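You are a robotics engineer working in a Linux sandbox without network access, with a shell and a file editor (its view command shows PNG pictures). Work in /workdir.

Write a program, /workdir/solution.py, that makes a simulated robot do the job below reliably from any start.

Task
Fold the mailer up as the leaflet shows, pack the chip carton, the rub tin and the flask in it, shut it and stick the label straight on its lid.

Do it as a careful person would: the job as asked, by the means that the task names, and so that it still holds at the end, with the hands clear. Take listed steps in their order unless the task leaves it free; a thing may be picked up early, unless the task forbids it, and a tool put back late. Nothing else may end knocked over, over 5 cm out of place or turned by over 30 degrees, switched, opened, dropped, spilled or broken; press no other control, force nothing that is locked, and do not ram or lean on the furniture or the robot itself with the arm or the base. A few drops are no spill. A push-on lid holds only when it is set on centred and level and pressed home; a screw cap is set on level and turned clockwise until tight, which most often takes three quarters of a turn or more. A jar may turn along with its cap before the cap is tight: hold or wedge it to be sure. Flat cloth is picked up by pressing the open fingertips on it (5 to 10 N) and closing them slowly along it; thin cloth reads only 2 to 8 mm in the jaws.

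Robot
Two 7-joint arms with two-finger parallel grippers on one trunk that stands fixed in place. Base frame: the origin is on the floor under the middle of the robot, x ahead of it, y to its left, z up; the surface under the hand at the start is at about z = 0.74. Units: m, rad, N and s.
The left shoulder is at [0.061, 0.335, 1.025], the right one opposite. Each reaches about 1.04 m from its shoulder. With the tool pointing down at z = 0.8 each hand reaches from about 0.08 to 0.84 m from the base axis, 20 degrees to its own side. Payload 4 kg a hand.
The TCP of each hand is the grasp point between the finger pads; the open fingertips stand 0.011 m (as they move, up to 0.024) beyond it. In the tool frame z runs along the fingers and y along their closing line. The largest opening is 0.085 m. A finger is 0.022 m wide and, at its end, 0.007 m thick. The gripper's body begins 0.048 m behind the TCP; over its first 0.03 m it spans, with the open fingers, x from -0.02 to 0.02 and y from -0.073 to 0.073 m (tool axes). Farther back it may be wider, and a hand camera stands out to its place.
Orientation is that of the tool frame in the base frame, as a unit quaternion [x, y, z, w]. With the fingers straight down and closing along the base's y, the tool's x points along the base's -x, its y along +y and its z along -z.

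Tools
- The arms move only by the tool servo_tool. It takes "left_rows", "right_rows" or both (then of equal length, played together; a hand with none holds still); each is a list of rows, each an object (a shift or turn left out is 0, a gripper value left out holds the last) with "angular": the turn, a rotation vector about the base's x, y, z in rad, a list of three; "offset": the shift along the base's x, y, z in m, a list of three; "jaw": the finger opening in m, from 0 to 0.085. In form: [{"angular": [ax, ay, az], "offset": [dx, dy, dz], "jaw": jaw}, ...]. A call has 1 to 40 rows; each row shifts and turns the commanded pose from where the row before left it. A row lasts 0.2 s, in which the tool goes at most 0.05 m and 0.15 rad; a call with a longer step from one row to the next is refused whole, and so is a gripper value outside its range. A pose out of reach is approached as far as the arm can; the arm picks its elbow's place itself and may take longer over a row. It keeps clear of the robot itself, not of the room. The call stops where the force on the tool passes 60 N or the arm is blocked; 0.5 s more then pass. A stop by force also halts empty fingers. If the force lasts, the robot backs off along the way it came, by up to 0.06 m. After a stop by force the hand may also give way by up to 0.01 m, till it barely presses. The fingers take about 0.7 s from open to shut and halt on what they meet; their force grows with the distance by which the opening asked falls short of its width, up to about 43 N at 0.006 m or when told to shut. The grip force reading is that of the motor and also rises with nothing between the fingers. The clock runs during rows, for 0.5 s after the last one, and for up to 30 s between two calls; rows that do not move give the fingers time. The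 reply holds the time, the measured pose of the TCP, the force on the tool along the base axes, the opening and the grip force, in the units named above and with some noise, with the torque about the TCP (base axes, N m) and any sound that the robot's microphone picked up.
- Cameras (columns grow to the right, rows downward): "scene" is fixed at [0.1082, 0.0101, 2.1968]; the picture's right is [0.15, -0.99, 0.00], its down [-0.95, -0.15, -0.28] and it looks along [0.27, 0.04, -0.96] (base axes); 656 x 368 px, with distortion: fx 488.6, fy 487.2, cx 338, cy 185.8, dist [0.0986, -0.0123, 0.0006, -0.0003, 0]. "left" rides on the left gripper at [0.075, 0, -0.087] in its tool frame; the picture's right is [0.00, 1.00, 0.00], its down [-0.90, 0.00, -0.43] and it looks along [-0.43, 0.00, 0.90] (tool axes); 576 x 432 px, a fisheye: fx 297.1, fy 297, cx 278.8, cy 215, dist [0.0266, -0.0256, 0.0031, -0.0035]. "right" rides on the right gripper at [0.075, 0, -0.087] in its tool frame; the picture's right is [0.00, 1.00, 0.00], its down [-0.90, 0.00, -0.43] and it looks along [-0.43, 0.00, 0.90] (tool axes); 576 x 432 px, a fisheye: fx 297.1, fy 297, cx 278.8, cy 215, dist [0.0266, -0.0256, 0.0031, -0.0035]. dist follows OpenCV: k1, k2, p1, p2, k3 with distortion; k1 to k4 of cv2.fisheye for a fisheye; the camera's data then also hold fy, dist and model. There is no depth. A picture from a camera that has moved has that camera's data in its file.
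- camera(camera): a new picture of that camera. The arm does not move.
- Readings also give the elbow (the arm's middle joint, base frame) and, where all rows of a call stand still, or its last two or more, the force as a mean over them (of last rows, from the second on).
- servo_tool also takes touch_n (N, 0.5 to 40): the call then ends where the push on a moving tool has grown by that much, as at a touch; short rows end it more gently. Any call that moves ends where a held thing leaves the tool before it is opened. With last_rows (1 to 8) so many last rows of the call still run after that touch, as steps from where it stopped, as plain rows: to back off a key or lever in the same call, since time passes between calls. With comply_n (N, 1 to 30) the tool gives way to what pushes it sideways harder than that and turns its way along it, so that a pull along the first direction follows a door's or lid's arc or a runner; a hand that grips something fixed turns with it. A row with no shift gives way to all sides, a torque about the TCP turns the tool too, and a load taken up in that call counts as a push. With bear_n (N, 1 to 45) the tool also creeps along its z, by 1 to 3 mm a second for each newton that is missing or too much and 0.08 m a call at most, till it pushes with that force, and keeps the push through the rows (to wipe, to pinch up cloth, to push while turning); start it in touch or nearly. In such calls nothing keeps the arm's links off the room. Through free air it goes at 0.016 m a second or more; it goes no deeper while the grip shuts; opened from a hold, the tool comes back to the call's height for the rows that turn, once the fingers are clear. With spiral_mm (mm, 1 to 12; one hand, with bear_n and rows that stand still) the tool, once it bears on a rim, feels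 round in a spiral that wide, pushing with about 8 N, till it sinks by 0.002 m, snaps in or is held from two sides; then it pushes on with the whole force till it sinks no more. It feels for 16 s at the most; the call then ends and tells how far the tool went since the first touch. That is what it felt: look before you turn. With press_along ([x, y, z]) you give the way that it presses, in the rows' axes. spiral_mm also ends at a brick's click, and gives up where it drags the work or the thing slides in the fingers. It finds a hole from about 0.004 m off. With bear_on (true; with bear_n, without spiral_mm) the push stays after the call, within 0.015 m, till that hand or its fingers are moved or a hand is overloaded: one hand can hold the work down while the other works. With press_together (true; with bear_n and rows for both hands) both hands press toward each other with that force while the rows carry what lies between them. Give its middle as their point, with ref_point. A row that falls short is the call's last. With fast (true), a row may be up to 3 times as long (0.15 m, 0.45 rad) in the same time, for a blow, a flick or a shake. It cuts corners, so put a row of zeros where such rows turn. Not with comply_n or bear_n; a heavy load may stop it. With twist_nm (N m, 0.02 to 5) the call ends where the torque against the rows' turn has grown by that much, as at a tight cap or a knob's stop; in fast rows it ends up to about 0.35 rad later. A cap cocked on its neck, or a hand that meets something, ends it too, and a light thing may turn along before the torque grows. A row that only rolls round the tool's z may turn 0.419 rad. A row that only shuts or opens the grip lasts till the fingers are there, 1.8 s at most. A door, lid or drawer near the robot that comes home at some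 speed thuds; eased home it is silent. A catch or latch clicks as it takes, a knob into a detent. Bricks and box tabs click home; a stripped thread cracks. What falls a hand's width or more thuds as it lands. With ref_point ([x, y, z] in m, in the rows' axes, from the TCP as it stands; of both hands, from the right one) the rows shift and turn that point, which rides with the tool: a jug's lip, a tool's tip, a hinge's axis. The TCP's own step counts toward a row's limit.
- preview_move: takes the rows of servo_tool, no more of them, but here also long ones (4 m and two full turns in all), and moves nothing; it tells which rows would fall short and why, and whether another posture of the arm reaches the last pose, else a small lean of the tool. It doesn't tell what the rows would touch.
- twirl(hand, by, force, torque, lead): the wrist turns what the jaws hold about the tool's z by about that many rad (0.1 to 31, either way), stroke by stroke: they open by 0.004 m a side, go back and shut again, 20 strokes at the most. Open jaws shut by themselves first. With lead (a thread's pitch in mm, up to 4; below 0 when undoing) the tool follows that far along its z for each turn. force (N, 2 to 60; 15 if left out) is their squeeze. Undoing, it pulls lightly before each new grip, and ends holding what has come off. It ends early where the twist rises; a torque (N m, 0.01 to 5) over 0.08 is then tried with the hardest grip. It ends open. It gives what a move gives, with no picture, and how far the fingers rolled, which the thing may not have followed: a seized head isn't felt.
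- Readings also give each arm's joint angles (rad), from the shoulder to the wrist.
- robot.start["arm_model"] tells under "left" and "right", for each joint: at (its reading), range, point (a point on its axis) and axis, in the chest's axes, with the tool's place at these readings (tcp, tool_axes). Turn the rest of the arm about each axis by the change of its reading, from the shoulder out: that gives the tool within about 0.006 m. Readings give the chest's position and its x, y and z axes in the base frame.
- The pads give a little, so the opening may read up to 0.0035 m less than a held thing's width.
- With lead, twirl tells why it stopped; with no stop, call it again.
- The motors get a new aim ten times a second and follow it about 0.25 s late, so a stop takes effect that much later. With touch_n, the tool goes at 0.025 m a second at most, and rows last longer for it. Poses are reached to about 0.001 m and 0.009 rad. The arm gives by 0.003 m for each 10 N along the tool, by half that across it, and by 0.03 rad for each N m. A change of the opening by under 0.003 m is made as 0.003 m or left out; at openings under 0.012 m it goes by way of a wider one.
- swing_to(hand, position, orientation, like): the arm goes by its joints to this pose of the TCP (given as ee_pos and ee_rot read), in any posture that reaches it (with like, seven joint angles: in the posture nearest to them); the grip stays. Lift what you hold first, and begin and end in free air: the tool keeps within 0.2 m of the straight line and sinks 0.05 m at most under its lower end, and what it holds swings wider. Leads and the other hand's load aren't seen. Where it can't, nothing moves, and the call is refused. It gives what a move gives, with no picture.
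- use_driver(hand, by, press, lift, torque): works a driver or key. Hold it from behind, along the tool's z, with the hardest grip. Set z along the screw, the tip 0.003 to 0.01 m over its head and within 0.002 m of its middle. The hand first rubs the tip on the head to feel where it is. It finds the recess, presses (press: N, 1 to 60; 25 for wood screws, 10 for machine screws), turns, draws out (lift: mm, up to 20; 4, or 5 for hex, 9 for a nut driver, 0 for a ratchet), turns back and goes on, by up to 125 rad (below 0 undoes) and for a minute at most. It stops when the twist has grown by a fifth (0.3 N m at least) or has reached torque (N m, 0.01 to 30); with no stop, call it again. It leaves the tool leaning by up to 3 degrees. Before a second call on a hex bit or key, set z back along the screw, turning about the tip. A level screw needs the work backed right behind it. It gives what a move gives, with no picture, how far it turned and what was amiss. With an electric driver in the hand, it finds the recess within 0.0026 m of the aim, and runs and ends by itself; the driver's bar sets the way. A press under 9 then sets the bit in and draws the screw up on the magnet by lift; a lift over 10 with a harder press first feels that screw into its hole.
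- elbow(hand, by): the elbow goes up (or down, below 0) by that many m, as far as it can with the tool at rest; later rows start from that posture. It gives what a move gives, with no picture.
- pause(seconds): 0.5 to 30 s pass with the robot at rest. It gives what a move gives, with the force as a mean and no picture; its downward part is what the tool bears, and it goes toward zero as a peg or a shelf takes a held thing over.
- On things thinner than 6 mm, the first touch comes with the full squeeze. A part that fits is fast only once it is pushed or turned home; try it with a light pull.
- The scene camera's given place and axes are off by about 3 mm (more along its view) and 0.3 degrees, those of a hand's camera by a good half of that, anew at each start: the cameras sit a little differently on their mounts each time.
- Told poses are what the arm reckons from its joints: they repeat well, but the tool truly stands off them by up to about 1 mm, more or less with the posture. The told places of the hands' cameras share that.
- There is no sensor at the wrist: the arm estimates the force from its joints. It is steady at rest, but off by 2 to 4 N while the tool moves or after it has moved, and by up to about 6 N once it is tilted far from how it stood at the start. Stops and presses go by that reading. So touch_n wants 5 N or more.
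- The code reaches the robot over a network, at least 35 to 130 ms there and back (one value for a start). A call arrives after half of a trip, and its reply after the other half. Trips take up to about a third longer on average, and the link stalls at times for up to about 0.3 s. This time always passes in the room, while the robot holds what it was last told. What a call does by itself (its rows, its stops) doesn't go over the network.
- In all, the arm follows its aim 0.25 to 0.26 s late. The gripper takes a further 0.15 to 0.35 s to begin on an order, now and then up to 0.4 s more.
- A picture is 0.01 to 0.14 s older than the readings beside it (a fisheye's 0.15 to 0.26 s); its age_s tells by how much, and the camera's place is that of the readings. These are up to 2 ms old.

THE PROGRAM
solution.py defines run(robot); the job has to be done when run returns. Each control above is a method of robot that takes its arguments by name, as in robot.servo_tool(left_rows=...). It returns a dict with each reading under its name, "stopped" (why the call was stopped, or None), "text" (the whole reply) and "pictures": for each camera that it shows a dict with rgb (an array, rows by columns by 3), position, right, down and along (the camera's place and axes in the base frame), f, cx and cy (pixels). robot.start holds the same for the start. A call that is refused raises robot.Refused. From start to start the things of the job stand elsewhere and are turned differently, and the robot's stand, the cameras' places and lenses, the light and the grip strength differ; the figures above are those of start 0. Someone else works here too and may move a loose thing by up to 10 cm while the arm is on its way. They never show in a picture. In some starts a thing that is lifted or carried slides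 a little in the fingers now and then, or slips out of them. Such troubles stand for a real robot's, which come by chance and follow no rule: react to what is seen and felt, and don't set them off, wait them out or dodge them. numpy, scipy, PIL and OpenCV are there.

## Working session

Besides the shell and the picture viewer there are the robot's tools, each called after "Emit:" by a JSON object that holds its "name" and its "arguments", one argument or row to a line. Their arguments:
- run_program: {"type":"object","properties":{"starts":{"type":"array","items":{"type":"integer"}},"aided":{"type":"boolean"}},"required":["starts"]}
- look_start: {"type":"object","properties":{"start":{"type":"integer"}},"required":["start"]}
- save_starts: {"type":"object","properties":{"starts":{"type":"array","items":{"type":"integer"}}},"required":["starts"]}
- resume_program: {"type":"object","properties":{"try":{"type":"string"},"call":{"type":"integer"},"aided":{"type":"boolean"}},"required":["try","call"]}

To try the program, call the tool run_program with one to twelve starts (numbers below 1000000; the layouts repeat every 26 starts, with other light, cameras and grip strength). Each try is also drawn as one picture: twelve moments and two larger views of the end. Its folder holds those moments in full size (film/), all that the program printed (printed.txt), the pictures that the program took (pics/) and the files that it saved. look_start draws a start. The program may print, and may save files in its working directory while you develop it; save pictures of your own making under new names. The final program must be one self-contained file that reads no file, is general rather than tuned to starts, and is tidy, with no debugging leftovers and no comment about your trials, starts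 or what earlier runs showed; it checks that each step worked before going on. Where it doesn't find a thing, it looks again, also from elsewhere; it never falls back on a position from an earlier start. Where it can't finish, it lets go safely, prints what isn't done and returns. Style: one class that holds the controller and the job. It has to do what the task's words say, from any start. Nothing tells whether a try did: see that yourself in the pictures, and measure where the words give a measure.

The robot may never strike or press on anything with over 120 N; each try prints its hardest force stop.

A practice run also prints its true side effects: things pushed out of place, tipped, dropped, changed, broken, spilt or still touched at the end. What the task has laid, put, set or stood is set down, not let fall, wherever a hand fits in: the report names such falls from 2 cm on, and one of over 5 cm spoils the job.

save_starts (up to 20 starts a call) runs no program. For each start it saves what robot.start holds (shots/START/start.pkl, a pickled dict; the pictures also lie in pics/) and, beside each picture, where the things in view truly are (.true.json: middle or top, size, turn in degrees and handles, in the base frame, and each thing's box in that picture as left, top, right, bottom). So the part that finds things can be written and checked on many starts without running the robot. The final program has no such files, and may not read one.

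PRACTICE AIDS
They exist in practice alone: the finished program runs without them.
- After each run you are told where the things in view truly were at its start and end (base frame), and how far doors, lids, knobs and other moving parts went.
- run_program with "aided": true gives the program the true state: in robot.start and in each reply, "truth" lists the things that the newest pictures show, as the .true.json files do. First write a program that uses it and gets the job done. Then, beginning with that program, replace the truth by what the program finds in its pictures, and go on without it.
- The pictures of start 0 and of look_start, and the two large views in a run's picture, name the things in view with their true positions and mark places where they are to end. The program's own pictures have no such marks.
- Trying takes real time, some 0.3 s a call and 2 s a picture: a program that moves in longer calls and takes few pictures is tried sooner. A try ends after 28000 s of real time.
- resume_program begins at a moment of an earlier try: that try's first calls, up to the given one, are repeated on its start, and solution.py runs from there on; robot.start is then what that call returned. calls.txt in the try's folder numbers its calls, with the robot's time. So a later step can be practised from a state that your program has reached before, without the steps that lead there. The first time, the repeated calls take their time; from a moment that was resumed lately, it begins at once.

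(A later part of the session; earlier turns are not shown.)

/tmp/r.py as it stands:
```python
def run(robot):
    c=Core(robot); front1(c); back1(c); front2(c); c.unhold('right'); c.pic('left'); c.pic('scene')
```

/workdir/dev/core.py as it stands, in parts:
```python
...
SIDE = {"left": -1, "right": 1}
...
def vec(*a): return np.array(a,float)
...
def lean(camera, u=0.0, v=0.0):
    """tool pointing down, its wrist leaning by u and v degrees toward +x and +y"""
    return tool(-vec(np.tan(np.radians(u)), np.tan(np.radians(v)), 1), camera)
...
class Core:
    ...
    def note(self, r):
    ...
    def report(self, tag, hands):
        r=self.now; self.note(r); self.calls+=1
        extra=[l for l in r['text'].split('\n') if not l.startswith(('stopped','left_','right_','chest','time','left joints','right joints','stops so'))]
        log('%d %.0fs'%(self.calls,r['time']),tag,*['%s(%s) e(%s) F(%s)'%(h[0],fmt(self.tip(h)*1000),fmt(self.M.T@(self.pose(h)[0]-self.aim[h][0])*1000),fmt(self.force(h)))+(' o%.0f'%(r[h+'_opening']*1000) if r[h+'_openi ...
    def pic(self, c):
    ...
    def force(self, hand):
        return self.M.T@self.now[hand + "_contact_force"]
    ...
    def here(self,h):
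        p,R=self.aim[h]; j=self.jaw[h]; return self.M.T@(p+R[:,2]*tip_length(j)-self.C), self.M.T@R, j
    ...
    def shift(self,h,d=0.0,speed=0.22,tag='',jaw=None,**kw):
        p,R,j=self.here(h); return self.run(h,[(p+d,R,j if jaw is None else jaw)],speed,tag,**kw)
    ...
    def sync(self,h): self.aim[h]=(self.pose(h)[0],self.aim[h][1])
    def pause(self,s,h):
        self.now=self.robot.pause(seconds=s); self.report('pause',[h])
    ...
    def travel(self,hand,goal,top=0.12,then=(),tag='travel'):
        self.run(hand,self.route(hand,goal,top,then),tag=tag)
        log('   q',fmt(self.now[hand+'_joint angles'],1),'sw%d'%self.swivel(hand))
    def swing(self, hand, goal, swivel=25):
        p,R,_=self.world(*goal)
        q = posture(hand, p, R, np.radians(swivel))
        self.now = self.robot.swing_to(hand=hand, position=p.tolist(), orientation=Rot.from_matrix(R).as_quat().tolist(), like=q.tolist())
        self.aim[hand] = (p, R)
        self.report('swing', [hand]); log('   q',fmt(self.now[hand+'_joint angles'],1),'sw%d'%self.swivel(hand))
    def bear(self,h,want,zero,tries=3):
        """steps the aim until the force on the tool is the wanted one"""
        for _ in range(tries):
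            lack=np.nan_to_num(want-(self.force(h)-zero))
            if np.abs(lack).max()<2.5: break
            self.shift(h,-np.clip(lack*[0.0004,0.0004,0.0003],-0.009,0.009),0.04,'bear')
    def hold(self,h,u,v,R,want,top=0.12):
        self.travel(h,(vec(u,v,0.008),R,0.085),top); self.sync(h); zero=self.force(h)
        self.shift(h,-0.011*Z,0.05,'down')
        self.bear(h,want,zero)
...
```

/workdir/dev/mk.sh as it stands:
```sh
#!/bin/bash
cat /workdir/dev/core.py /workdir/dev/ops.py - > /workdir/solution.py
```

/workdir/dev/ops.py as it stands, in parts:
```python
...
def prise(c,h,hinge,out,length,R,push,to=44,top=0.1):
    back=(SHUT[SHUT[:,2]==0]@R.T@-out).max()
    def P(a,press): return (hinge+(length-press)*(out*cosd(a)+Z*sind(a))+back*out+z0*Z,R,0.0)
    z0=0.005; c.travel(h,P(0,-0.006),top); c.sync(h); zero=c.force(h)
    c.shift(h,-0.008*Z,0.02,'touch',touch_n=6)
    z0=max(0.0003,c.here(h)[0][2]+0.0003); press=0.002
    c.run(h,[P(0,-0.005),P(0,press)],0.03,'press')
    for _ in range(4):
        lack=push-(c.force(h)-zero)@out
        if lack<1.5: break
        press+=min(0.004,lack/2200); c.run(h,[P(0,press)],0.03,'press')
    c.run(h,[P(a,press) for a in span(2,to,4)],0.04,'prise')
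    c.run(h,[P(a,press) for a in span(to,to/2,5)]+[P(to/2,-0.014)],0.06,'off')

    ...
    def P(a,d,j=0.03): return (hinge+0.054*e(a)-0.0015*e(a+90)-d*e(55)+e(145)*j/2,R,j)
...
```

Emit:
{"name": "run_program", "arguments": {
  "starts": [8],
  "aided": true
}}

```text
start 8: the program crashed; ended at 84 s after 40 calls; force stops 0; side effects: wm box right inner is still touched; picture: runs/026_start8/film.png
truly, at the start (base frame, m): mailer middle [0.512, 0.032, 0.741], turned -93.0 degrees; chip carton middle [0.442, 0.451, 0.748], turned -140.0 degrees; mailer inside top [0.516, 0.032, 0.743], turned -93.0 degrees; rub tin middle [0.571, 0.509, 0.748], turned 16.0 degrees; flask middle [0.676, 0.237, 0.748], turned 16.0 degrees; label middle [0.459, -0.294, 0.815], turned -82.0 degrees; mailer right front ear middle [0.413, -0.085, 0.741], turned to -0.0 degrees (shut 90.0, open 0.0); mailer right outer wall middle [0.505, -0.102, 0.741], turned to -0.0 degrees (shut 90.0, open 0.0); mailer right wall top middle [0.503, -0.141, 0.741], turned to 0.0 degrees (shut 90.0, open 0.0); mailer front wall middle [0.418, 0.037, 0.741], turned to 0.0 degrees (shut 90.0, open 0.0); mailer right inner wall middle [0.501, -0.179, 0.741], turned to 0.0 degrees (shut 90.0, open 0.0); mailer right back ear middle [0.599, -0.094, 0.741], turned to 0.0 degrees (shut 90.0, open 0.0); mailer back wall middle [0.607, 0.027, 0.741], turned to -0.0 degrees (shut 90.0, open 0.0); label feeder middle [0.494, -0.289, 0.777], turned -82.0 degrees; mailer left front ear middle [0.425, 0.158, 0.741], turned to -0.0 degrees (shut 90.0, open 0.0); mailer left outer wall middle [0.519, 0.166, 0.741], turned to -0.0 degrees (shut 90.0, open 0.0)
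truly, at the end (base frame, m): mailer middle [0.513, 0.03, 0.742], turned -93.0 degrees; chip carton middle [0.442, 0.451, 0.748], turned -140.0 degrees; mailer inside top [0.517, 0.029, 0.743], turned -93.0 degrees; rub tin middle [0.571, 0.509, 0.748], turned 16.0 degrees; flask middle [0.676, 0.237, 0.748], turned 16.0 degrees; label middle [0.459, -0.294, 0.815], turned -82.0 degrees; mailer right wall top middle [0.503, -0.143, 0.741], turned to -0.7 degrees (shut 90.0, open 0.0); mailer right inner wall middle [0.501, -0.181, 0.741], turned to 0.8 degrees (shut 90.0, open 0.0); mailer right outer wall middle [0.506, -0.104, 0.742], turned to -0.1 degrees (shut 90.0, open 0.0); mailer right back ear middle [0.581, -0.096, 0.772], turned to -0.1 degrees (shut 90.0, open 0.0); mailer left lid wing middle [0.638, 0.136, 0.855], turned to 0.0 degrees (shut 90.0, open 0.0); mailer left back ear middle [0.591, 0.146, 0.774], turned to 9.9 degrees (shut 90.0, open 0.0); mailer right front ear middle [0.413, -0.086, 0.742], turned to 0.9 degrees (shut 90.0, open 0.0); label feeder middle [0.494, -0.29, 0.777], turned -82.0 degrees; mailer left inner wall middle [0.526, 0.24, 0.742], turned to 0.1 degrees (shut 90.0, open 0.0); mailer right lid wing middle [0.625, -0.09, 0.855], turned to 0.1 degrees (shut 90.0, open 0.0)
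truly, parts that move: mailer right front ear turns from 90 (shut) to 0 (open) degrees: -0 at the start, -0 to 0.9 on the way, 0.9 at the end; mailer right outer wall turns from 90 (shut) to 0 (open) degrees: -0 at the start, -0.1 to 0.7 on the way, -0.1 at the end; mailer right wall top turns from 90 (shut) to 0 (open) degrees: 0 at the start, -0.7 to 0 on the way, -0.7 at the end; mailer front wall turns from 90 (shut) to 0 (open) degrees: 0 at the start, 0 to 0 on the way, 0 at the end; mailer right inner wall turns from 90 (shut) to 0 (open) degrees: 0 at the start, 0 to 0.9 on the way, 0.8 at the end; mailer right back ear turns from 90 (shut) to 0 (open) degrees: 0 at the start, -0.1 to 0.1 on the way, -0.1 at the end; mailer back wall turns from 90 (shut) to 0 (open) degrees: -0 at the start, -0 to -0 on the way, -0 at the end; mailer left front ear turns from 90 (shut) to 0 (open) degrees: -0 at the start, -0 to -0 on the way, 0 at the end
Traceback (most recent call last):
  File "solution.py", line 282, in run
    c=Core(robot); front1(c); back1(c); front2(c); c.unhold('right'); c.pic('left'); c.pic('scene')
                              ~~~~~^^^
  File "solution.py", line 267, in back1
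    c.run(h,[(a[0]+0.06*Y-0.2*X,)+a[1:],(a[0]+0.06*Y,)+a[1:]],tag='behind')
    ~~~~~^^^^^^^^^^^^^^^^^^^^^^^^^^^^^^^^^^^^^^^^^^^^^^^^^^^^^^^^^^^^^^^^^^
  File "solution.py", line 167, in run
    def run(self,h,path,speed=0.22,tag='',**kw): return self.move({h:path},speed,tag=tag,**kw)
                                                        ~~~~~~~~~^^^^^^^^^^^^^^^^^^^^^^^^^^^^^
  File "solution.py", line 163, in move
    log(*[(h,self.now[h+'_joint angles']) for h in rows]); raise RuntimeError('reach')
                                                           ^^^^^^^^^^^^^^^^^^^^^^^^^^^
RuntimeError: reach
```

```bash
/workdir/dev/L
```

```text
/workdir/runs/026_start8
1 2s travel r(29,35,8) e(-1,0,0) F(-3,-1,2) o85  | 
   q 0.4,1.1,-0.3,1.0,0.2,1.2,2.4 sw19
2 3s down r(30,35,5) e(0,-0,7) F(0,-3,13) o86  | 
3 4s bear r(30,35,5) e(-1,2,13) F(1,-3,23) o86  | 
4 5s bear r(30,35,4) e(-2,5,17) F(-0,-0,26) o86  | 
5 6s bear r(30,35,4) e(-3,6,19) F(-1,1,29) o86  | 
6 15s travel l(-24,-144,4) e(1,-1,-1) F(0,-0,-0)  | 
   q 0.5,0.7,-0.3,2.0,0.5,0.5,0.4 sw12
7 16s touch l(-24,-144,0) e(-0,-0,4) F(0,-0,-0) TOUCH | 
8 17s press l(-25,-134,2) e(-0,0,1) F(-2,-4,1)  | 
9 18s press l(-24,-131,3) e(1,-0,2) F(-1,-4,4)  | 
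10 19s press l(-24,-126,3) e(1,0,2) F(-1,-4,6)  | 
11 20s press l(-24,-123,3) e(1,-1,2) F(-0,-5,7)  | 
12 20s press l(-24,-119,3) e(1,-1,2) F(-0,-5,7)  | 
13 23s prise l(-25,-103,37) e(-0,1,-0) F(0,0,-1)  | 
14 26s off l(-25,-144,31) e(-0,-0,-1) F(1,2,-1)  | 
15 31s shove l(-14,-53,60) e(0,1,-1) F(1,-2,-0)  | 
16 34s back l(-14,-110,32) e(1,0,0) F(0,1,-0)  | 
17 38s travel l(-161,93,5) e(1,1,0) F(0,0,-0)  | 
   q 0.2,0.9,-0.1,1.4,-0.0,0.8,-0.2 sw4
18 39s touch l(-161,92,0) e(-0,-1,3) F(0,0,0) TOUCH | 
19 40s press l(-154,93,0) e(0,1,-0) F(-1,-0,-0)  | M(2,0,0) y0 t0
20 41s press l(-150,92,0) e(0,1,0) F(-1,0,-1)  | M(5,0,0) y0 t0
21 42s press l(-149,93,0) e(-3,1,-0) F(-5,1,-0)  | M(5,0,0) y0 t0
22 43s press l(-149,94,0) e(-4,2,0) F(-6,0,-0)  | M(5,0,1) y-1 t0
23 44s press l(-149,94,0) e(-5,2,0) F(-7,1,-0)  | M(5,0,0) y-1 t0
24 47s prise l(-138,94,31) e(-6,2,1) F(-8,0,2)  | lbe=34 M(5,0,1) y-1 t0
25 49s off l(-165,92,26) e(0,0,-0) F(-0,1,-1)  | lbe=14 M(5,-1,0) y-1 t0
26 51s travel l(-145,88,50) e(1,1,-1) F(-0,-0,-2) o30  | M(5,-1,0) y-1 t0
   q -0.1,1.4,-0.3,0.5,-0.3,1.8,0.1 sw21
27 54s grab l(-99,88,30) e(-0,0,-0) F(-3,0,-3) o30  | lbe=48 M(5,1,1) y-1 t0
28 55s pinch l(-108,88,25) e(2,1,3) F(2,-0,2) o3  | lbe=54 M(3,1,1) y-1 t0
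29 57s unhold r(27,40,75) e(-3,6,19) F(-3,0,-1) o85  | M(3,1,1) y-1 t0
30 65s travel r(190,7,27) e(-5,7,19) F(-2,0,-0) o85  | M(3,2,1) y-1 t0
   q 0.6,0.8,0.6,1.8,-0.9,0.8,-1.1 sw-24
31 66s down r(190,7,17) e(-0,-0,1) F(-2,1,-1) o85  | M(3,2,1) y-1 t0
32 67s bear r(190,9,8) e(-0,0,1) F(-2,1,-2) o85  | M(3,2,1) y-1 t0
33 68s bear r(190,9,5) e(-0,-1,7) F(-1,-4,10) o86  | M(3,2,1) y-1 t0
34 69s bear r(190,10,4) e(-1,-0,13) F(-1,-6,25) o86  | M(3,2,1) y-1 t0
35 74s stroke l(-121,44,26) e(-0,1,1) F(-0,5,-2) o3  | bw=125 lbe=1 M(2,0,2) y0 t1
36 77s pause l(-121,44,26) e(-0,1,1) F(-1,4,-2) o3  | M(2,0,2) y0 t1
37 80s back l(-122,71,28) e(-1,-0,0) F(-3,-2,-1) o3  | bw=64 M(2,0,2) y0 t1
38 81s grip l(-121,71,29) e(0,-0,1) F(-1,-1,-0) o30  | bw=63 lbe=10 M(2,0,1) y0 t0
39 82s up l(-184,85,59) e(-0,-0,1) F(-1,0,-1) o30  | M(2,0,1) y0 t0
40 84s behind l(-187,142,52) e(-200,-15,0) F(-1,0,-2)  left hand out of reach, approached as far as the arm can: row 5 (row 5: joint 4 at its end (1 is at the shoulder); short by 0.015 m and 0.105 rad) | M(2,0,1) y0 t0
('left', [-0.106, 1.531, -0.702, 0.087, 0.103, 1.963, 1.415])
```

```bash
cd /workdir; head -c 1500 runs/026_start8/calls.txt; ls runs/026_start8
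```

```text
1 2.2 s servo_tool
2 3.3 s servo_tool
3 4.1 s servo_tool
4 4.9 s servo_tool
5 5.8 s servo_tool
6 14.6 s servo_tool
7 15.8 s servo_tool
8 17.1 s servo_tool
9 17.9 s servo_tool
10 18.8 s servo_tool
11 19.6 s servo_tool
12 20.4 s servo_tool
13 23.4 s servo_tool
14 25.8 s servo_tool
15 30.7 s servo_tool
16 33.7 s servo_tool
17 37.8 s servo_tool
18 39.1 s servo_tool
19 40.3 s servo_tool
20 41.1 s servo_tool
21 42.0 s servo_tool
22 42.8 s servo_tool
23 43.7 s servo_tool
24 46.7 s servo_tool
25 49.1 s servo_tool
26 51.4 s servo_tool
27 54.0 s servo_tool
28 55.3 s servo_tool
29 56.6 s servo_tool
30 64.7 s servo_tool
31 65.7 s servo_tool
32 66.8 s servo_tool
33 67.8 s servo_tool
34 68.6 s servo_tool
35 74.3 s servo_tool
36 76.9 s pause
37 80.1 s servo_tool
38 81.3 s servo_tool
39 82.3 s servo_tool
40 84.2 s servo_tool
calls.txt
film
film.png
log.txt
pics
printed.txt
solution.py
```

```bash
cd /workdir; python - <<'E'
s=open('dev/core.py').read()
s=s.replace("        r=self.now; self.note(r); self.calls+=1\n","        r=self.now; self.note(r); self.calls+=1\n        hands=list(hands)+[h for h in SIDE if h not in hands and np.abs(self.force(h)).max()>4.5]\n")
open('dev/core.py','w').write(s)
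E
dev/mk.sh <<'E'
def run(robot):
    c=Core(robot); r='right'
    c.hold(r,0.03,0.035,lean(-Y,0,12),vec(0,4,32))
    c.shift('left',0.02*Z,tag='left only'); c.pause(5,r)
    c.shift('left',-0.02*Z,tag='left only'); 
    c.shift(r,0,tag='zero'); c.shift(r,-0.001*Z,tag='down1'); c.shift(r,0.001*Z,tag='up1'); c.shift(r,0.002*Z,tag='up2'); c.shift(r,0.002*X,tag='side2')
    c.shift(r,0.03*Z,tag='up30'); c.sync(r)
    c.hold(r,0.03,0.035,lean(-Y,0,12),vec(0,4,32),top=0)
    c.shift(r,0.04*Z,tag='up40'); c.sync(r)
    c.hold(r,0.03,0.035,lean(-Y,0,12),vec(0,4,32),top=0)
    c.shift('left',0.02*Z,tag='left only')
    c.shift(r,0.04*Z,tag='up40'); c.sync(r)
    c.shift(r,0.1*Z)
    c.swing(r,c.here(r),45)
    c.swing(r,(vec(0.25,-0.05,0.2),lean(X),0.085),25)
    c.swing(r,(vec(0.25,-0.05,0.2),lean(-Y),0.085),25)
    c.swing(r,(vec(0.25,-0.05,0.2),lean(Y),0.085),25)
E
```

```text
(no output)
```

Emit:
{"name": "run_program", "arguments": {
  "starts": [17],
  "aided": true
}}

```text
start 17: the program ran to its end; ended at 71 s after 32 calls; force stops 0; side effects: none; picture: runs/027_start17/film.png
truly, at the start (base frame, m): mailer middle [0.435, 0.029, 0.741], turned -86.0 degrees; chip carton middle [0.531, 0.374, 0.748], turned 33.0 degrees; mailer inside top [0.439, 0.03, 0.743], turned -86.0 degrees; rub tin middle [0.609, 0.51, 0.748], turned 135.0 degrees; flask middle [0.698, 0.334, 0.748], turned 78.0 degrees; label middle [0.462, -0.363, 0.815], turned -58.0 degrees; mailer left inner wall middle [0.419, 0.24, 0.741], turned to 0.0 degrees (shut 90.0, open 0.0); mailer left wall top middle [0.421, 0.202, 0.741], turned to 0.0 degrees (shut 90.0, open 0.0); mailer left outer wall middle [0.424, 0.163, 0.741], turned to -0.0 degrees (shut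 90.0, open 0.0); mailer left back ear middle [0.518, 0.158, 0.741], turned to 0.0 degrees (shut 90.0, open 0.0); mailer right outer wall middle [0.445, -0.104, 0.741], turned to -0.0 degrees (shut 90.0, open 0.0); mailer right wall top middle [0.448, -0.143, 0.741], turned to 0.0 degrees (shut 90.0, open 0.0); mailer right inner wall middle [0.451, -0.181, 0.741], turned to 0.0 degrees (shut 90.0, open 0.0); mailer right back ear middle [0.537, -0.085, 0.741], turned to 0.0 degrees (shut 90.0, open 0.0); mailer left front ear middle [0.333, 0.143, 0.741], turned to -0.0 degrees (shut 90.0, open 0.0); mailer right front ear middle [0.351, -0.099, 0.741], turned to -0.0 degrees (shut 90.0, open 0.0)
truly, at the end (base frame, m): mailer middle [0.43, 0.028, 0.742], turned -86.0 degrees; chip carton middle [0.531, 0.374, 0.748], turned 33.0 degrees; mailer inside top [0.434, 0.028, 0.743], turned -86.0 degrees; rub tin middle [0.609, 0.51, 0.748], turned 135.0 degrees; flask middle [0.698, 0.334, 0.748], turned 78.0 degrees; label middle [0.462, -0.363, 0.815], turned -58.0 degrees; mailer right inner wall middle [0.445, -0.183, 0.742], turned to -0.0 degrees (shut 90.0, open 0.0); mailer right wall top middle [0.442, -0.145, 0.742], turned to -0.0 degrees (shut 90.0, open 0.0); label feeder middle [0.492, -0.344, 0.777], turned -58.0 degrees; mailer right outer wall middle [0.44, -0.106, 0.742], turned to 0.0 degrees (shut 90.0, open 0.0); mailer right front ear middle [0.346, -0.1, 0.742], turned to 0.0 degrees (shut 90.0, open 0.0); mailer right back ear middle [0.532, -0.087, 0.742], turned to 0.0 degrees (shut 90.0, open 0.0); mailer left inner wall middle [0.416, 0.238, 0.742], turned to -0.0 degrees (shut 90.0, open 0.0); mailer front wall middle [0.336, 0.021,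 0.741], turned to -0.0 degrees (shut 90.0, open 0.0); mailer left wall top middle [0.418, 0.2, 0.742], turned to -0.0 degrees (shut 90.0, open 0.0); mailer right lid wing middle [0.625, -0.073, 0.742], turned to 0.0 degrees (shut 90.0, open 0.0)
truly, parts that move: mailer left inner wall turns from 90 (shut) to 0 (open) degrees: 0 at the start, 0 to 0 on the way, -0 at the end; mailer left wall top turns from 90 (shut) to 0 (open) degrees: 0 at the start, 0 to 0 on the way, -0 at the end; mailer left outer wall turns from 90 (shut) to 0 (open) degrees: -0 at the start, -0 to 0.1 on the way, 0.1 at the end; mailer left back ear turns from 90 (shut) to 0 (open) degrees: 0 at the start, 0 to 0 on the way, 0 at the end; mailer right outer wall turns from 90 (shut) to 0 (open) degrees: -0 at the start, -0 to -0 on the way, 0 at the end; mailer right wall top turns from 90 (shut) to 0 (open) degrees: 0 at the start, 0 to 0 on the way, -0 at the end; mailer right inner wall turns from 90 (shut) to 0 (open) degrees: 0 at the start, 0 to 0 on the way, -0 at the end; mailer right back ear turns from 90 (shut) to 0 (open) degrees: 0 at the start, 0 to 0 on the way, 0 at the end
```

```bash
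/workdir/dev/L
```

```text
/workdir/runs/027_start17
1 3s travel r(30,35,8) e(-0,0,-0) F(-1,-1,-1) o85  | 
   q 0.4,1.0,-0.4,1.3,0.2,1.1,2.4 sw20
2 4s down r(30,35,4) e(0,0,7) F(2,-4,13) o86  | 
3 5s bear r(30,35,4) e(-1,3,12) F(1,-2,21) o86  | 
4 5s bear r(30,35,4) e(-2,5,15) F(1,1,25) o86  | 
5 6s bear r(30,35,4) e(-3,6,17) F(-0,2,27) o86  | 
6 7s left only l(-277,32,301) e(-0,-1,0) F(1,0,-1) o85 r(30,35,4) e(-3,6,17) F(-0,2,27) o86  | 
7 13s pause r(30,35,4) e(-3,6,17) F(-0,2,27) o86  | 
8 14s left only l(-277,33,281) e(-1,-0,0) F(1,1,1) o85 r(30,35,4) e(-3,6,17) F(-0,1,27) o86  | 
9 14s zero r(30,35,4) e(-3,6,17) F(-0,2,27) o86  | 
10 15s down1 r(30,35,4) e(-3,6,18) F(-0,1,29) o86  | 
11 16s up1 r(30,35,4) e(-3,6,17) F(-0,2,27) o86  | 
12 17s up2 r(30,35,4) e(-3,6,15) F(-1,3,23) o86  | 
13 18s side2 r(30,35,4) e(-4,6,15) F(-2,2,24) o86  | 
14 18s up30 r(35,29,19) e(-0,-0,0) F(0,-0,-0) o85  | M(-0,-2,1) y0 t0
15 20s travel r(30,35,8) e(0,-0,0) F(1,-0,1) o85  | M(-0,-2,1) y0 t0
   q 0.4,1.0,-0.4,1.3,0.3,1.1,2.4 sw20
16 21s down r(30,35,4) e(-0,0,7) F(3,-3,13) o86  | 
17 22s bear r(30,35,4) e(-1,3,13) F(4,-3,23) o86  | 
18 22s bear r(30,35,4) e(-2,5,16) F(4,-1,27) o86  | 
19 23s bear r(30,35,4) e(-3,7,17) F(1,3,27) o86  | 
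20 24s up40 r(33,28,26) e(0,0,-0) F(-1,-0,0) o85  | M(1,-3,1) y0 t0
21 25s travel r(30,35,8) e(-0,0,-0) F(0,-0,0) o85  | M(1,-3,1) y0 t0
   q 0.4,1.0,-0.4,1.3,0.2,1.1,2.4 sw20
22 26s down r(30,35,4) e(-0,-0,7) F(3,-4,13) o86  | M(1,-3,0) y0 t0
23 27s bear r(30,35,4) e(-1,3,13) F(3,-2,21) o86  | M(1,-3,0) y0 t0
24 28s bear r(30,35,4) e(-2,5,16) F(1,-2,25) o86  | M(1,-3,0) y0 t0
25 29s bear r(30,35,4) e(-3,7,18) F(0,1,27) o86  | M(1,-3,0) y0 t0
26 30s left only l(-277,32,301) e(-0,-1,0) F(1,-0,-3) o85 r(30,35,4) e(-3,7,18) F(0,1,27) o86  | M(1,-3,0) y0 t0
27 31s up40 r(33,28,26) e(0,0,0) F(-0,1,1) o85  | M(1,-5,1) y0 t0
28 32s  r(33,27,127) e(0,-1,1) F(0,-1,-0) o85  | M(1,-5,1) y0 t0
29 34s swing r(33,29,127) e(0,1,1) F(-1,-0,0) o85  | M(1,-5,1) y0 t0
   q 0.2,1.0,-0.9,1.2,0.6,1.4,2.1 sw45
30 47s swing r(249,-50,200) e(-1,0,0) F(-1,-0,1) o85  | M(1,-5,1) y0 t0
   q -0.5,0.4,-1.0,1.9,0.4,1.1,-2.2 sw23
31 61s swing r(250,-50,201) e(-0,0,1) F(-1,-2,1) o85  | M(1,-5,1) y0 t0
   q -0.5,0.4,-1.1,1.9,0.4,1.1,2.4 sw27
32 71s swing r(250,-50,200) e(-0,0,0) F(-1,-2,0) o85  | M(1,-5,1) y0 t0
   q -0.5,0.4,-1.0,1.9,0.4,1.1,-0.7 sw24
```

```bash
cd /workdir; python - <<'E'
s=open('dev/core.py').read()
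s=s.replace("self.shift(h,-np.clip(lack*[0.0004,0.0004,0.0003],-0.009,0.009),0.04,'bear')","self.shift(h,-np.clip(lack*[0.0005,0.0006,0.00055],-0.012,0.012),0.06,'bear')").replace("def bear(self,h,want,zero,tries=3)","def bear(self,h,want,zero,tries=2)")
s=s.replace("self.shift(h,-0.011*Z,0.05,'down')","self.shift(h,-0.014*Z,0.05,'down')")
open('dev/core.py','w').write(s)
s=open('dev/ops.py').read()
s=s.replace("""    z0=0.005; c.travel(h,P(0,-0.006),top); c.sync(h); zero=c.force(h)
    c.shift(h,-0.008*Z,0.02,'touch',touch_n=6)
    z0=max(0.0003,c.here(h)[0][2]+0.0003); press=0.002
    c.run(h,[P(0,-0.005),P(0,press)],0.03,'press')
""","""    z0=0.006; c.travel(h,P(0,-0.006),top); c.sync(h); zero=c.force(h)
    z0=-0.0008; press=0.003
    c.run(h,[P(0,-0.006),P(0,press)],0.03,'press')
""")
open('dev/ops.py','w').write(s)
E
dev/mk.sh < /tmp/r.py; python dev/dry.py 17 && grep -E "LIMIT|OVER|   q" /tmp/log.txt
```

```text
   q 0.4,1.0,-0.4,1.3,0.2,1.1,2.4 sw20
   q 0.6,0.7,-0.5,2.1,0.8,0.5,-0.2 sw19
   q 0.1,0.8,-0.2,1.8,0.1,0.6,-0.4 sw7
   q -0.3,1.1,-0.5,1.2,-0.2,1.3,0.1 sw27
   q 0.7,0.8,0.6,2.0,-1.0,0.7,-0.8 sw-23
   q 0.9,0.6,-0.4,2.3,1.6,0.5,-1.1 sw12
```

Emit:
{"name": "run_program", "arguments": {
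  "starts": [17],
  "aided": true
}}

```text
start 17: the program ran to its end; ended at 112 s after 43 calls; force stops 0; side effects: none; picture: runs/028_start17/film.png
truly, at the start (base frame, m): mailer middle [0.435, 0.029, 0.741], turned -86.0 degrees; chip carton middle [0.531, 0.374, 0.748], turned 33.0 degrees; mailer inside top [0.439, 0.03, 0.743], turned -86.0 degrees; rub tin middle [0.609, 0.51, 0.748], turned 135.0 degrees; flask middle [0.698, 0.334, 0.748], turned 78.0 degrees; label middle [0.462, -0.363, 0.815], turned -58.0 degrees; mailer left inner wall middle [0.419, 0.24, 0.741], turned to 0.0 degrees (shut 90.0, open 0.0); mailer left wall top middle [0.421, 0.202, 0.741], turned to 0.0 degrees (shut 90.0, open 0.0); mailer left outer wall middle [0.424, 0.163, 0.741], turned to -0.0 degrees (shut 90.0, open 0.0); mailer left back ear middle [0.518, 0.158, 0.741], turned to 0.0 degrees (shut 90.0, open 0.0); mailer right outer wall middle [0.445, -0.104, 0.741], turned to -0.0 degrees (shut 90.0, open 0.0); mailer right wall top middle [0.448, -0.143, 0.741], turned to 0.0 degrees (shut 90.0, open 0.0); mailer right inner wall middle [0.451, -0.181, 0.741], turned to 0.0 degrees (shut 90.0, open 0.0); mailer right back ear middle [0.537, -0.085, 0.741], turned to 0.0 degrees (shut 90.0, open 0.0); mailer left front ear middle [0.333, 0.143, 0.741], turned to -0.0 degrees (shut 90.0, open 0.0); mailer right front ear middle [0.351, -0.099, 0.741], turned to -0.0 degrees (shut 90.0, open 0.0)
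truly, at the end (base frame, m): mailer middle [0.45, 0.029, 0.741], turned -89.0 degrees; chip carton middle [0.531, 0.374, 0.748], turned 33.0 degrees; mailer inside top [0.454, 0.029, 0.743], turned -89.0 degrees; rub tin middle [0.609, 0.51, 0.748], turned 135.0 degrees; flask middle [0.698, 0.334, 0.748], turned 78.0 degrees; label middle [0.462, -0.363, 0.815], turned -58.0 degrees; mailer right inner wall middle [0.454, -0.182, 0.741], turned to 0.5 degrees (shut 90.0, open 0.0); mailer right wall top middle [0.453, -0.144, 0.742], turned to -0.6 degrees (shut 90.0, open 0.0); mailer right outer wall middle [0.453, -0.105, 0.742], turned to 0.0 degrees (shut 90.0, open 0.0); mailer right front ear middle [0.386, -0.093, 0.775], turned to -9.9 degrees (shut 90.0, open 0.0); mailer right back ear middle [0.521, -0.09, 0.775], turned to -12.2 degrees (shut 90.0, open 0.0); mailer front wall middle [0.388, 0.028, 0.777], turned to 85.4 degrees (shut 90.0, open 0.0); mailer right lid wing middle [0.525, -0.083, 0.869], turned to 0.1 degrees (shut 90.0, open 0.0); mailer lid middle [0.523, 0.03, 0.869], turned to 1.1 degrees (shut 90.0, open 0.0); mailer left front ear middle [0.382, 0.149, 0.775], turned to -9.9 degrees (shut 90.0, open 0.0); label feeder middle [0.492, -0.344, 0.777], turned -58.0 degrees
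truly, parts that move: mailer left inner wall turns from 90 (shut) to 0 (open) degrees: 0 at the start, 0 to 1.2 on the way, 1.2 at the end; mailer left wall top turns from 90 (shut) to 0 (open) degrees: 0 at the start, -0.1 to 1.2 on the way, 1.2 at the end; mailer left outer wall turns from 90 (shut) to 0 (open) degrees: -0 at the start, -0 to 0.6 on the way, 0.6 at the end; mailer left back ear turns from 90 (shut) to 0 (open) degrees: 0 at the start, -30.8 to 55.4 on the way, -3.6 at the end; mailer right outer wall turns from 90 (shut) to 0 (open) degrees: -0 at the start, -1 to 0.3 on the way, 0 at the end; mailer right wall top turns from 90 (shut) to 0 (open) degrees: 0 at the start, -0.8 to 0 on the way, -0.6 at the end; mailer right inner wall turns from 90 (shut) to 0 (open) degrees: 0 at the start, -0.1 to 1 on the way, 0.5 at the end; mailer right back ear turns from 90 (shut) to 0 (open) degrees: 0 at the start, -29.1 to 0.2 on the way, -12.2 at the end
```

```bash
/workdir/dev/L
```

```text
/workdir/runs/028_start17
1 3s travel r(29,35,8) e(-1,-0,-0) F(-1,-1,-0) o85  | 
   q 0.4,1.0,-0.4,1.3,0.2,1.1,2.4 sw20
2 4s down r(29,35,4) e(-0,0,10) F(2,-6,19) o86  | 
3 4s bear r(30,35,4) e(-1,6,17) F(1,1,27) o86  | 
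4 5s bear r(30,35,4) e(-2,7,19) F(0,2,31) o86  | 
5 9s travel l(-26,-142,6) e(-1,0,0) F(0,1,-1) r(30,35,4) e(-2,7,19) F(0,2,31) o86  | 
   q 0.8,0.6,-0.2,2.1,0.4,0.4,0.2 sw6
6 11s press l(-25,-135,-1) e(0,-2,-0) F(1,-3,-0) r(30,35,4) e(-2,7,19) F(0,2,31) o86  | 
7 11s press l(-25,-135,-1) e(-0,-5,-0) F(2,-10,0) r(30,35,4) e(-2,7,19) F(0,2,31) o86  | 
8 12s press l(-25,-135,-1) e(-0,-6,-0) F(1,-10,1) r(30,35,4) e(-2,7,19) F(0,2,31) o86  | 
9 15s prise l(-27,-119,42) e(-2,-8,-1) F(-1,-13,2) r(30,36,3) e(-2,8,19) F(-0,3,30) o86  | fw=38
10 17s off l(-25,-144,31) e(0,-0,-0) F(-1,2,-1) r(30,36,3) e(-2,8,19) F(-0,3,30) o86  | fw=16
11 22s shove l(-15,-54,65) e(0,-0,5) F(-2,-3,9) r(31,38,4) e(-1,10,19) F(3,5,29) o87  | fw=96 M(-1,6,0) y-1 t0
12 25s back l(-16,-116,36) e(-1,-6,4) F(-3,-9,11) r(31,38,4) e(-1,10,19) F(3,5,29) o87  | fw=38 M(-1,6,0) y-1 t0
13 29s travel l(-162,92,6) e(-0,-0,-0) F(1,0,-0) r(31,32,3) e(-1,10,19) F(3,5,29) o87  | fw=42
   q 0.3,0.8,0.1,1.7,-0.2,0.6,-0.1 sw-3
14 31s press l(-157,93,1) e(-4,1,1) F(-6,-0,2) r(31,32,3) e(-1,10,19) F(3,5,29) o87  | 
15 32s press l(-156,93,1) e(-4,1,1) F(-7,-0,2) r(31,32,3) e(-1,10,19) F(3,5,29) o87  | 
16 34s prise l(-143,93,36) e(-4,1,2) F(-9,0,2) r(31,32,3) e(-1,10,19) F(3,5,29) o87  | lbe=41
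17 37s off l(-165,92,25) e(0,0,0) F(1,1,-2) r(31,32,3) e(-1,10,19) F(3,4,30) o87  | lbe=17
18 39s travel l(-145,88,51) e(1,0,0) F(-1,1,1) o30 r(31,32,3) e(-1,10,19) F(3,5,29) o87  | 
   q -0.1,1.1,-0.2,1.2,-0.4,1.4,0.3 sw10
19 42s grab l(-99,88,31) e(-1,0,0) F(-4,1,-0) o30 r(31,32,3) e(-1,10,19) F(3,5,29) o87  | lbe=55
20 43s pinch l(-110,88,23) e(-0,0,-0) F(-2,1,1) o3 r(31,32,3) e(-1,10,19) F(3,4,30) o87  | 
   resumed after: stopped in row 3 (right hand): the held thing left the tool;
22 44s unhold r(31,33,52) e(1,1,-1) F(-1,-1,-1) o85 in row 3 (right hand): the held thing left the tool | 
23 52s travel r(195,2,7) e(-0,2,-1) F(-0,-0,1) o85  | 
   q 0.7,0.8,0.6,2.0,-1.0,0.7,-0.9 sw-23
24 53s down r(194,2,4) e(-0,0,11) F(1,-6,26) o86  | 
25 54s bear r(194,2,4) e(-1,2,16) F(0,-7,37) o86  | 
26 55s bear r(194,2,4) e(-1,3,15) F(0,-3,32) o86  | 
27 60s stroke l(-120,42,26) e(1,-0,1) F(-1,3,7) o3 r(194,2,4) e(-1,4,15) F(0,-3,32) o86  | bw=125 lbe=0
28 63s pause l(-120,42,26) e(1,-0,1) F(-0,3,7) o3 r(194,2,4) e(-1,4,15) F(0,-3,32) o86  | 
29 66s back l(-120,71,29) e(1,-0,1) F(0,2,6) o3 r(194,2,4) e(-1,4,15) F(0,-3,32) o86  | bw=64
30 68s grip l(-121,71,29) e(0,-0,1) F(-1,2,3) o30 r(194,2,4) e(-1,4,15) F(0,-3,32) o86  | bw=62 lbe=10
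31 69s up l(-182,85,59) e(1,0,1) F(-2,2,2) o30 r(194,2,4) e(-1,4,15) F(-1,-2,31) o86  | 
32 73s behind l(9,157,51) e(-1,0,0) F(0,2,-0) r(194,2,4) e(-1,3,15) F(-1,-2,31) o86  | 
33 77s shove l(9,15,41) e(-2,10,14) F(-6,10,19) r(194,2,4) e(-1,3,15) F(-1,-2,31) o86  | bw=141 rbe=-7
34 83s pause l(9,10,34) e(-1,5,6) F(-3,6,8) r(194,2,4) e(-1,3,15) F(-1,-2,31) o86  | bw=149 lbe=-31 rbe=-29
35 87s back l(10,82,59) e(0,-0,1) F(-1,0,-0) r(194,2,4) e(-1,3,15) F(-1,-3,31) o86  | bw=91 lbe=-4 rbe=-12
36 91s away l(-238,-99,111) e(1,1,1) F(-1,-0,-2) r(194,2,4) e(-1,3,15) F(-1,-3,31) o86  | bw=85
37 95s travel l(20,-130,32) e(0,0,0) F(1,1,2) r(194,2,4) e(-1,3,14) F(-1,-3,31) o86  | 
   q 1.5,0.6,0.5,2.3,1.3,-0.0,-0.9 sw-14
38 100s shove l(22,-8,38) e(2,-1,11) F(-4,-9,21) r(195,3,4) e(-1,4,14) F(-1,-2,30) o86  | bw=84 fw=142 lfe=-8 rfe=-8 M(1,9,0) y-2 t0
39 106s pause l(22,-6,34) e(2,1,6) F(-2,-4,12) r(195,3,4) e(-1,4,14) F(-1,-3,30) o86  | fw=147 lfe=-25 rfe=-25 M(1,9,0) y-2 t0
40 109s back l(21,-87,56) e(1,-0,1) F(0,2,-0) r(195,3,4) e(-1,4,14) F(-1,-3,31) o86  | fw=86 lfe=-10 rfe=-10 M(1,9,1) y-2 t0
41 110s  l(21,-87,116) e(0,0,1) F(-0,0,-2) r(195,3,4) e(-1,4,14) F(-1,-3,30) o86  | M(1,9,1) y-2 t0
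42 111s unhold r(195,3,55) e(0,0,1) F(-2,-1,0) o85  | M(1,9,0) y-2 t0
43 pic left bw=84 fw=85 lbe=-4? lfe=-10 rbe=-12 rfe=-10 M(1,9,0) y-2 t0
44 pic scene bw=84 fw=85 lbe=-4? lfe=-10 rbe=-12 rfe=-10 M(1,9,0) y-2 t0
```

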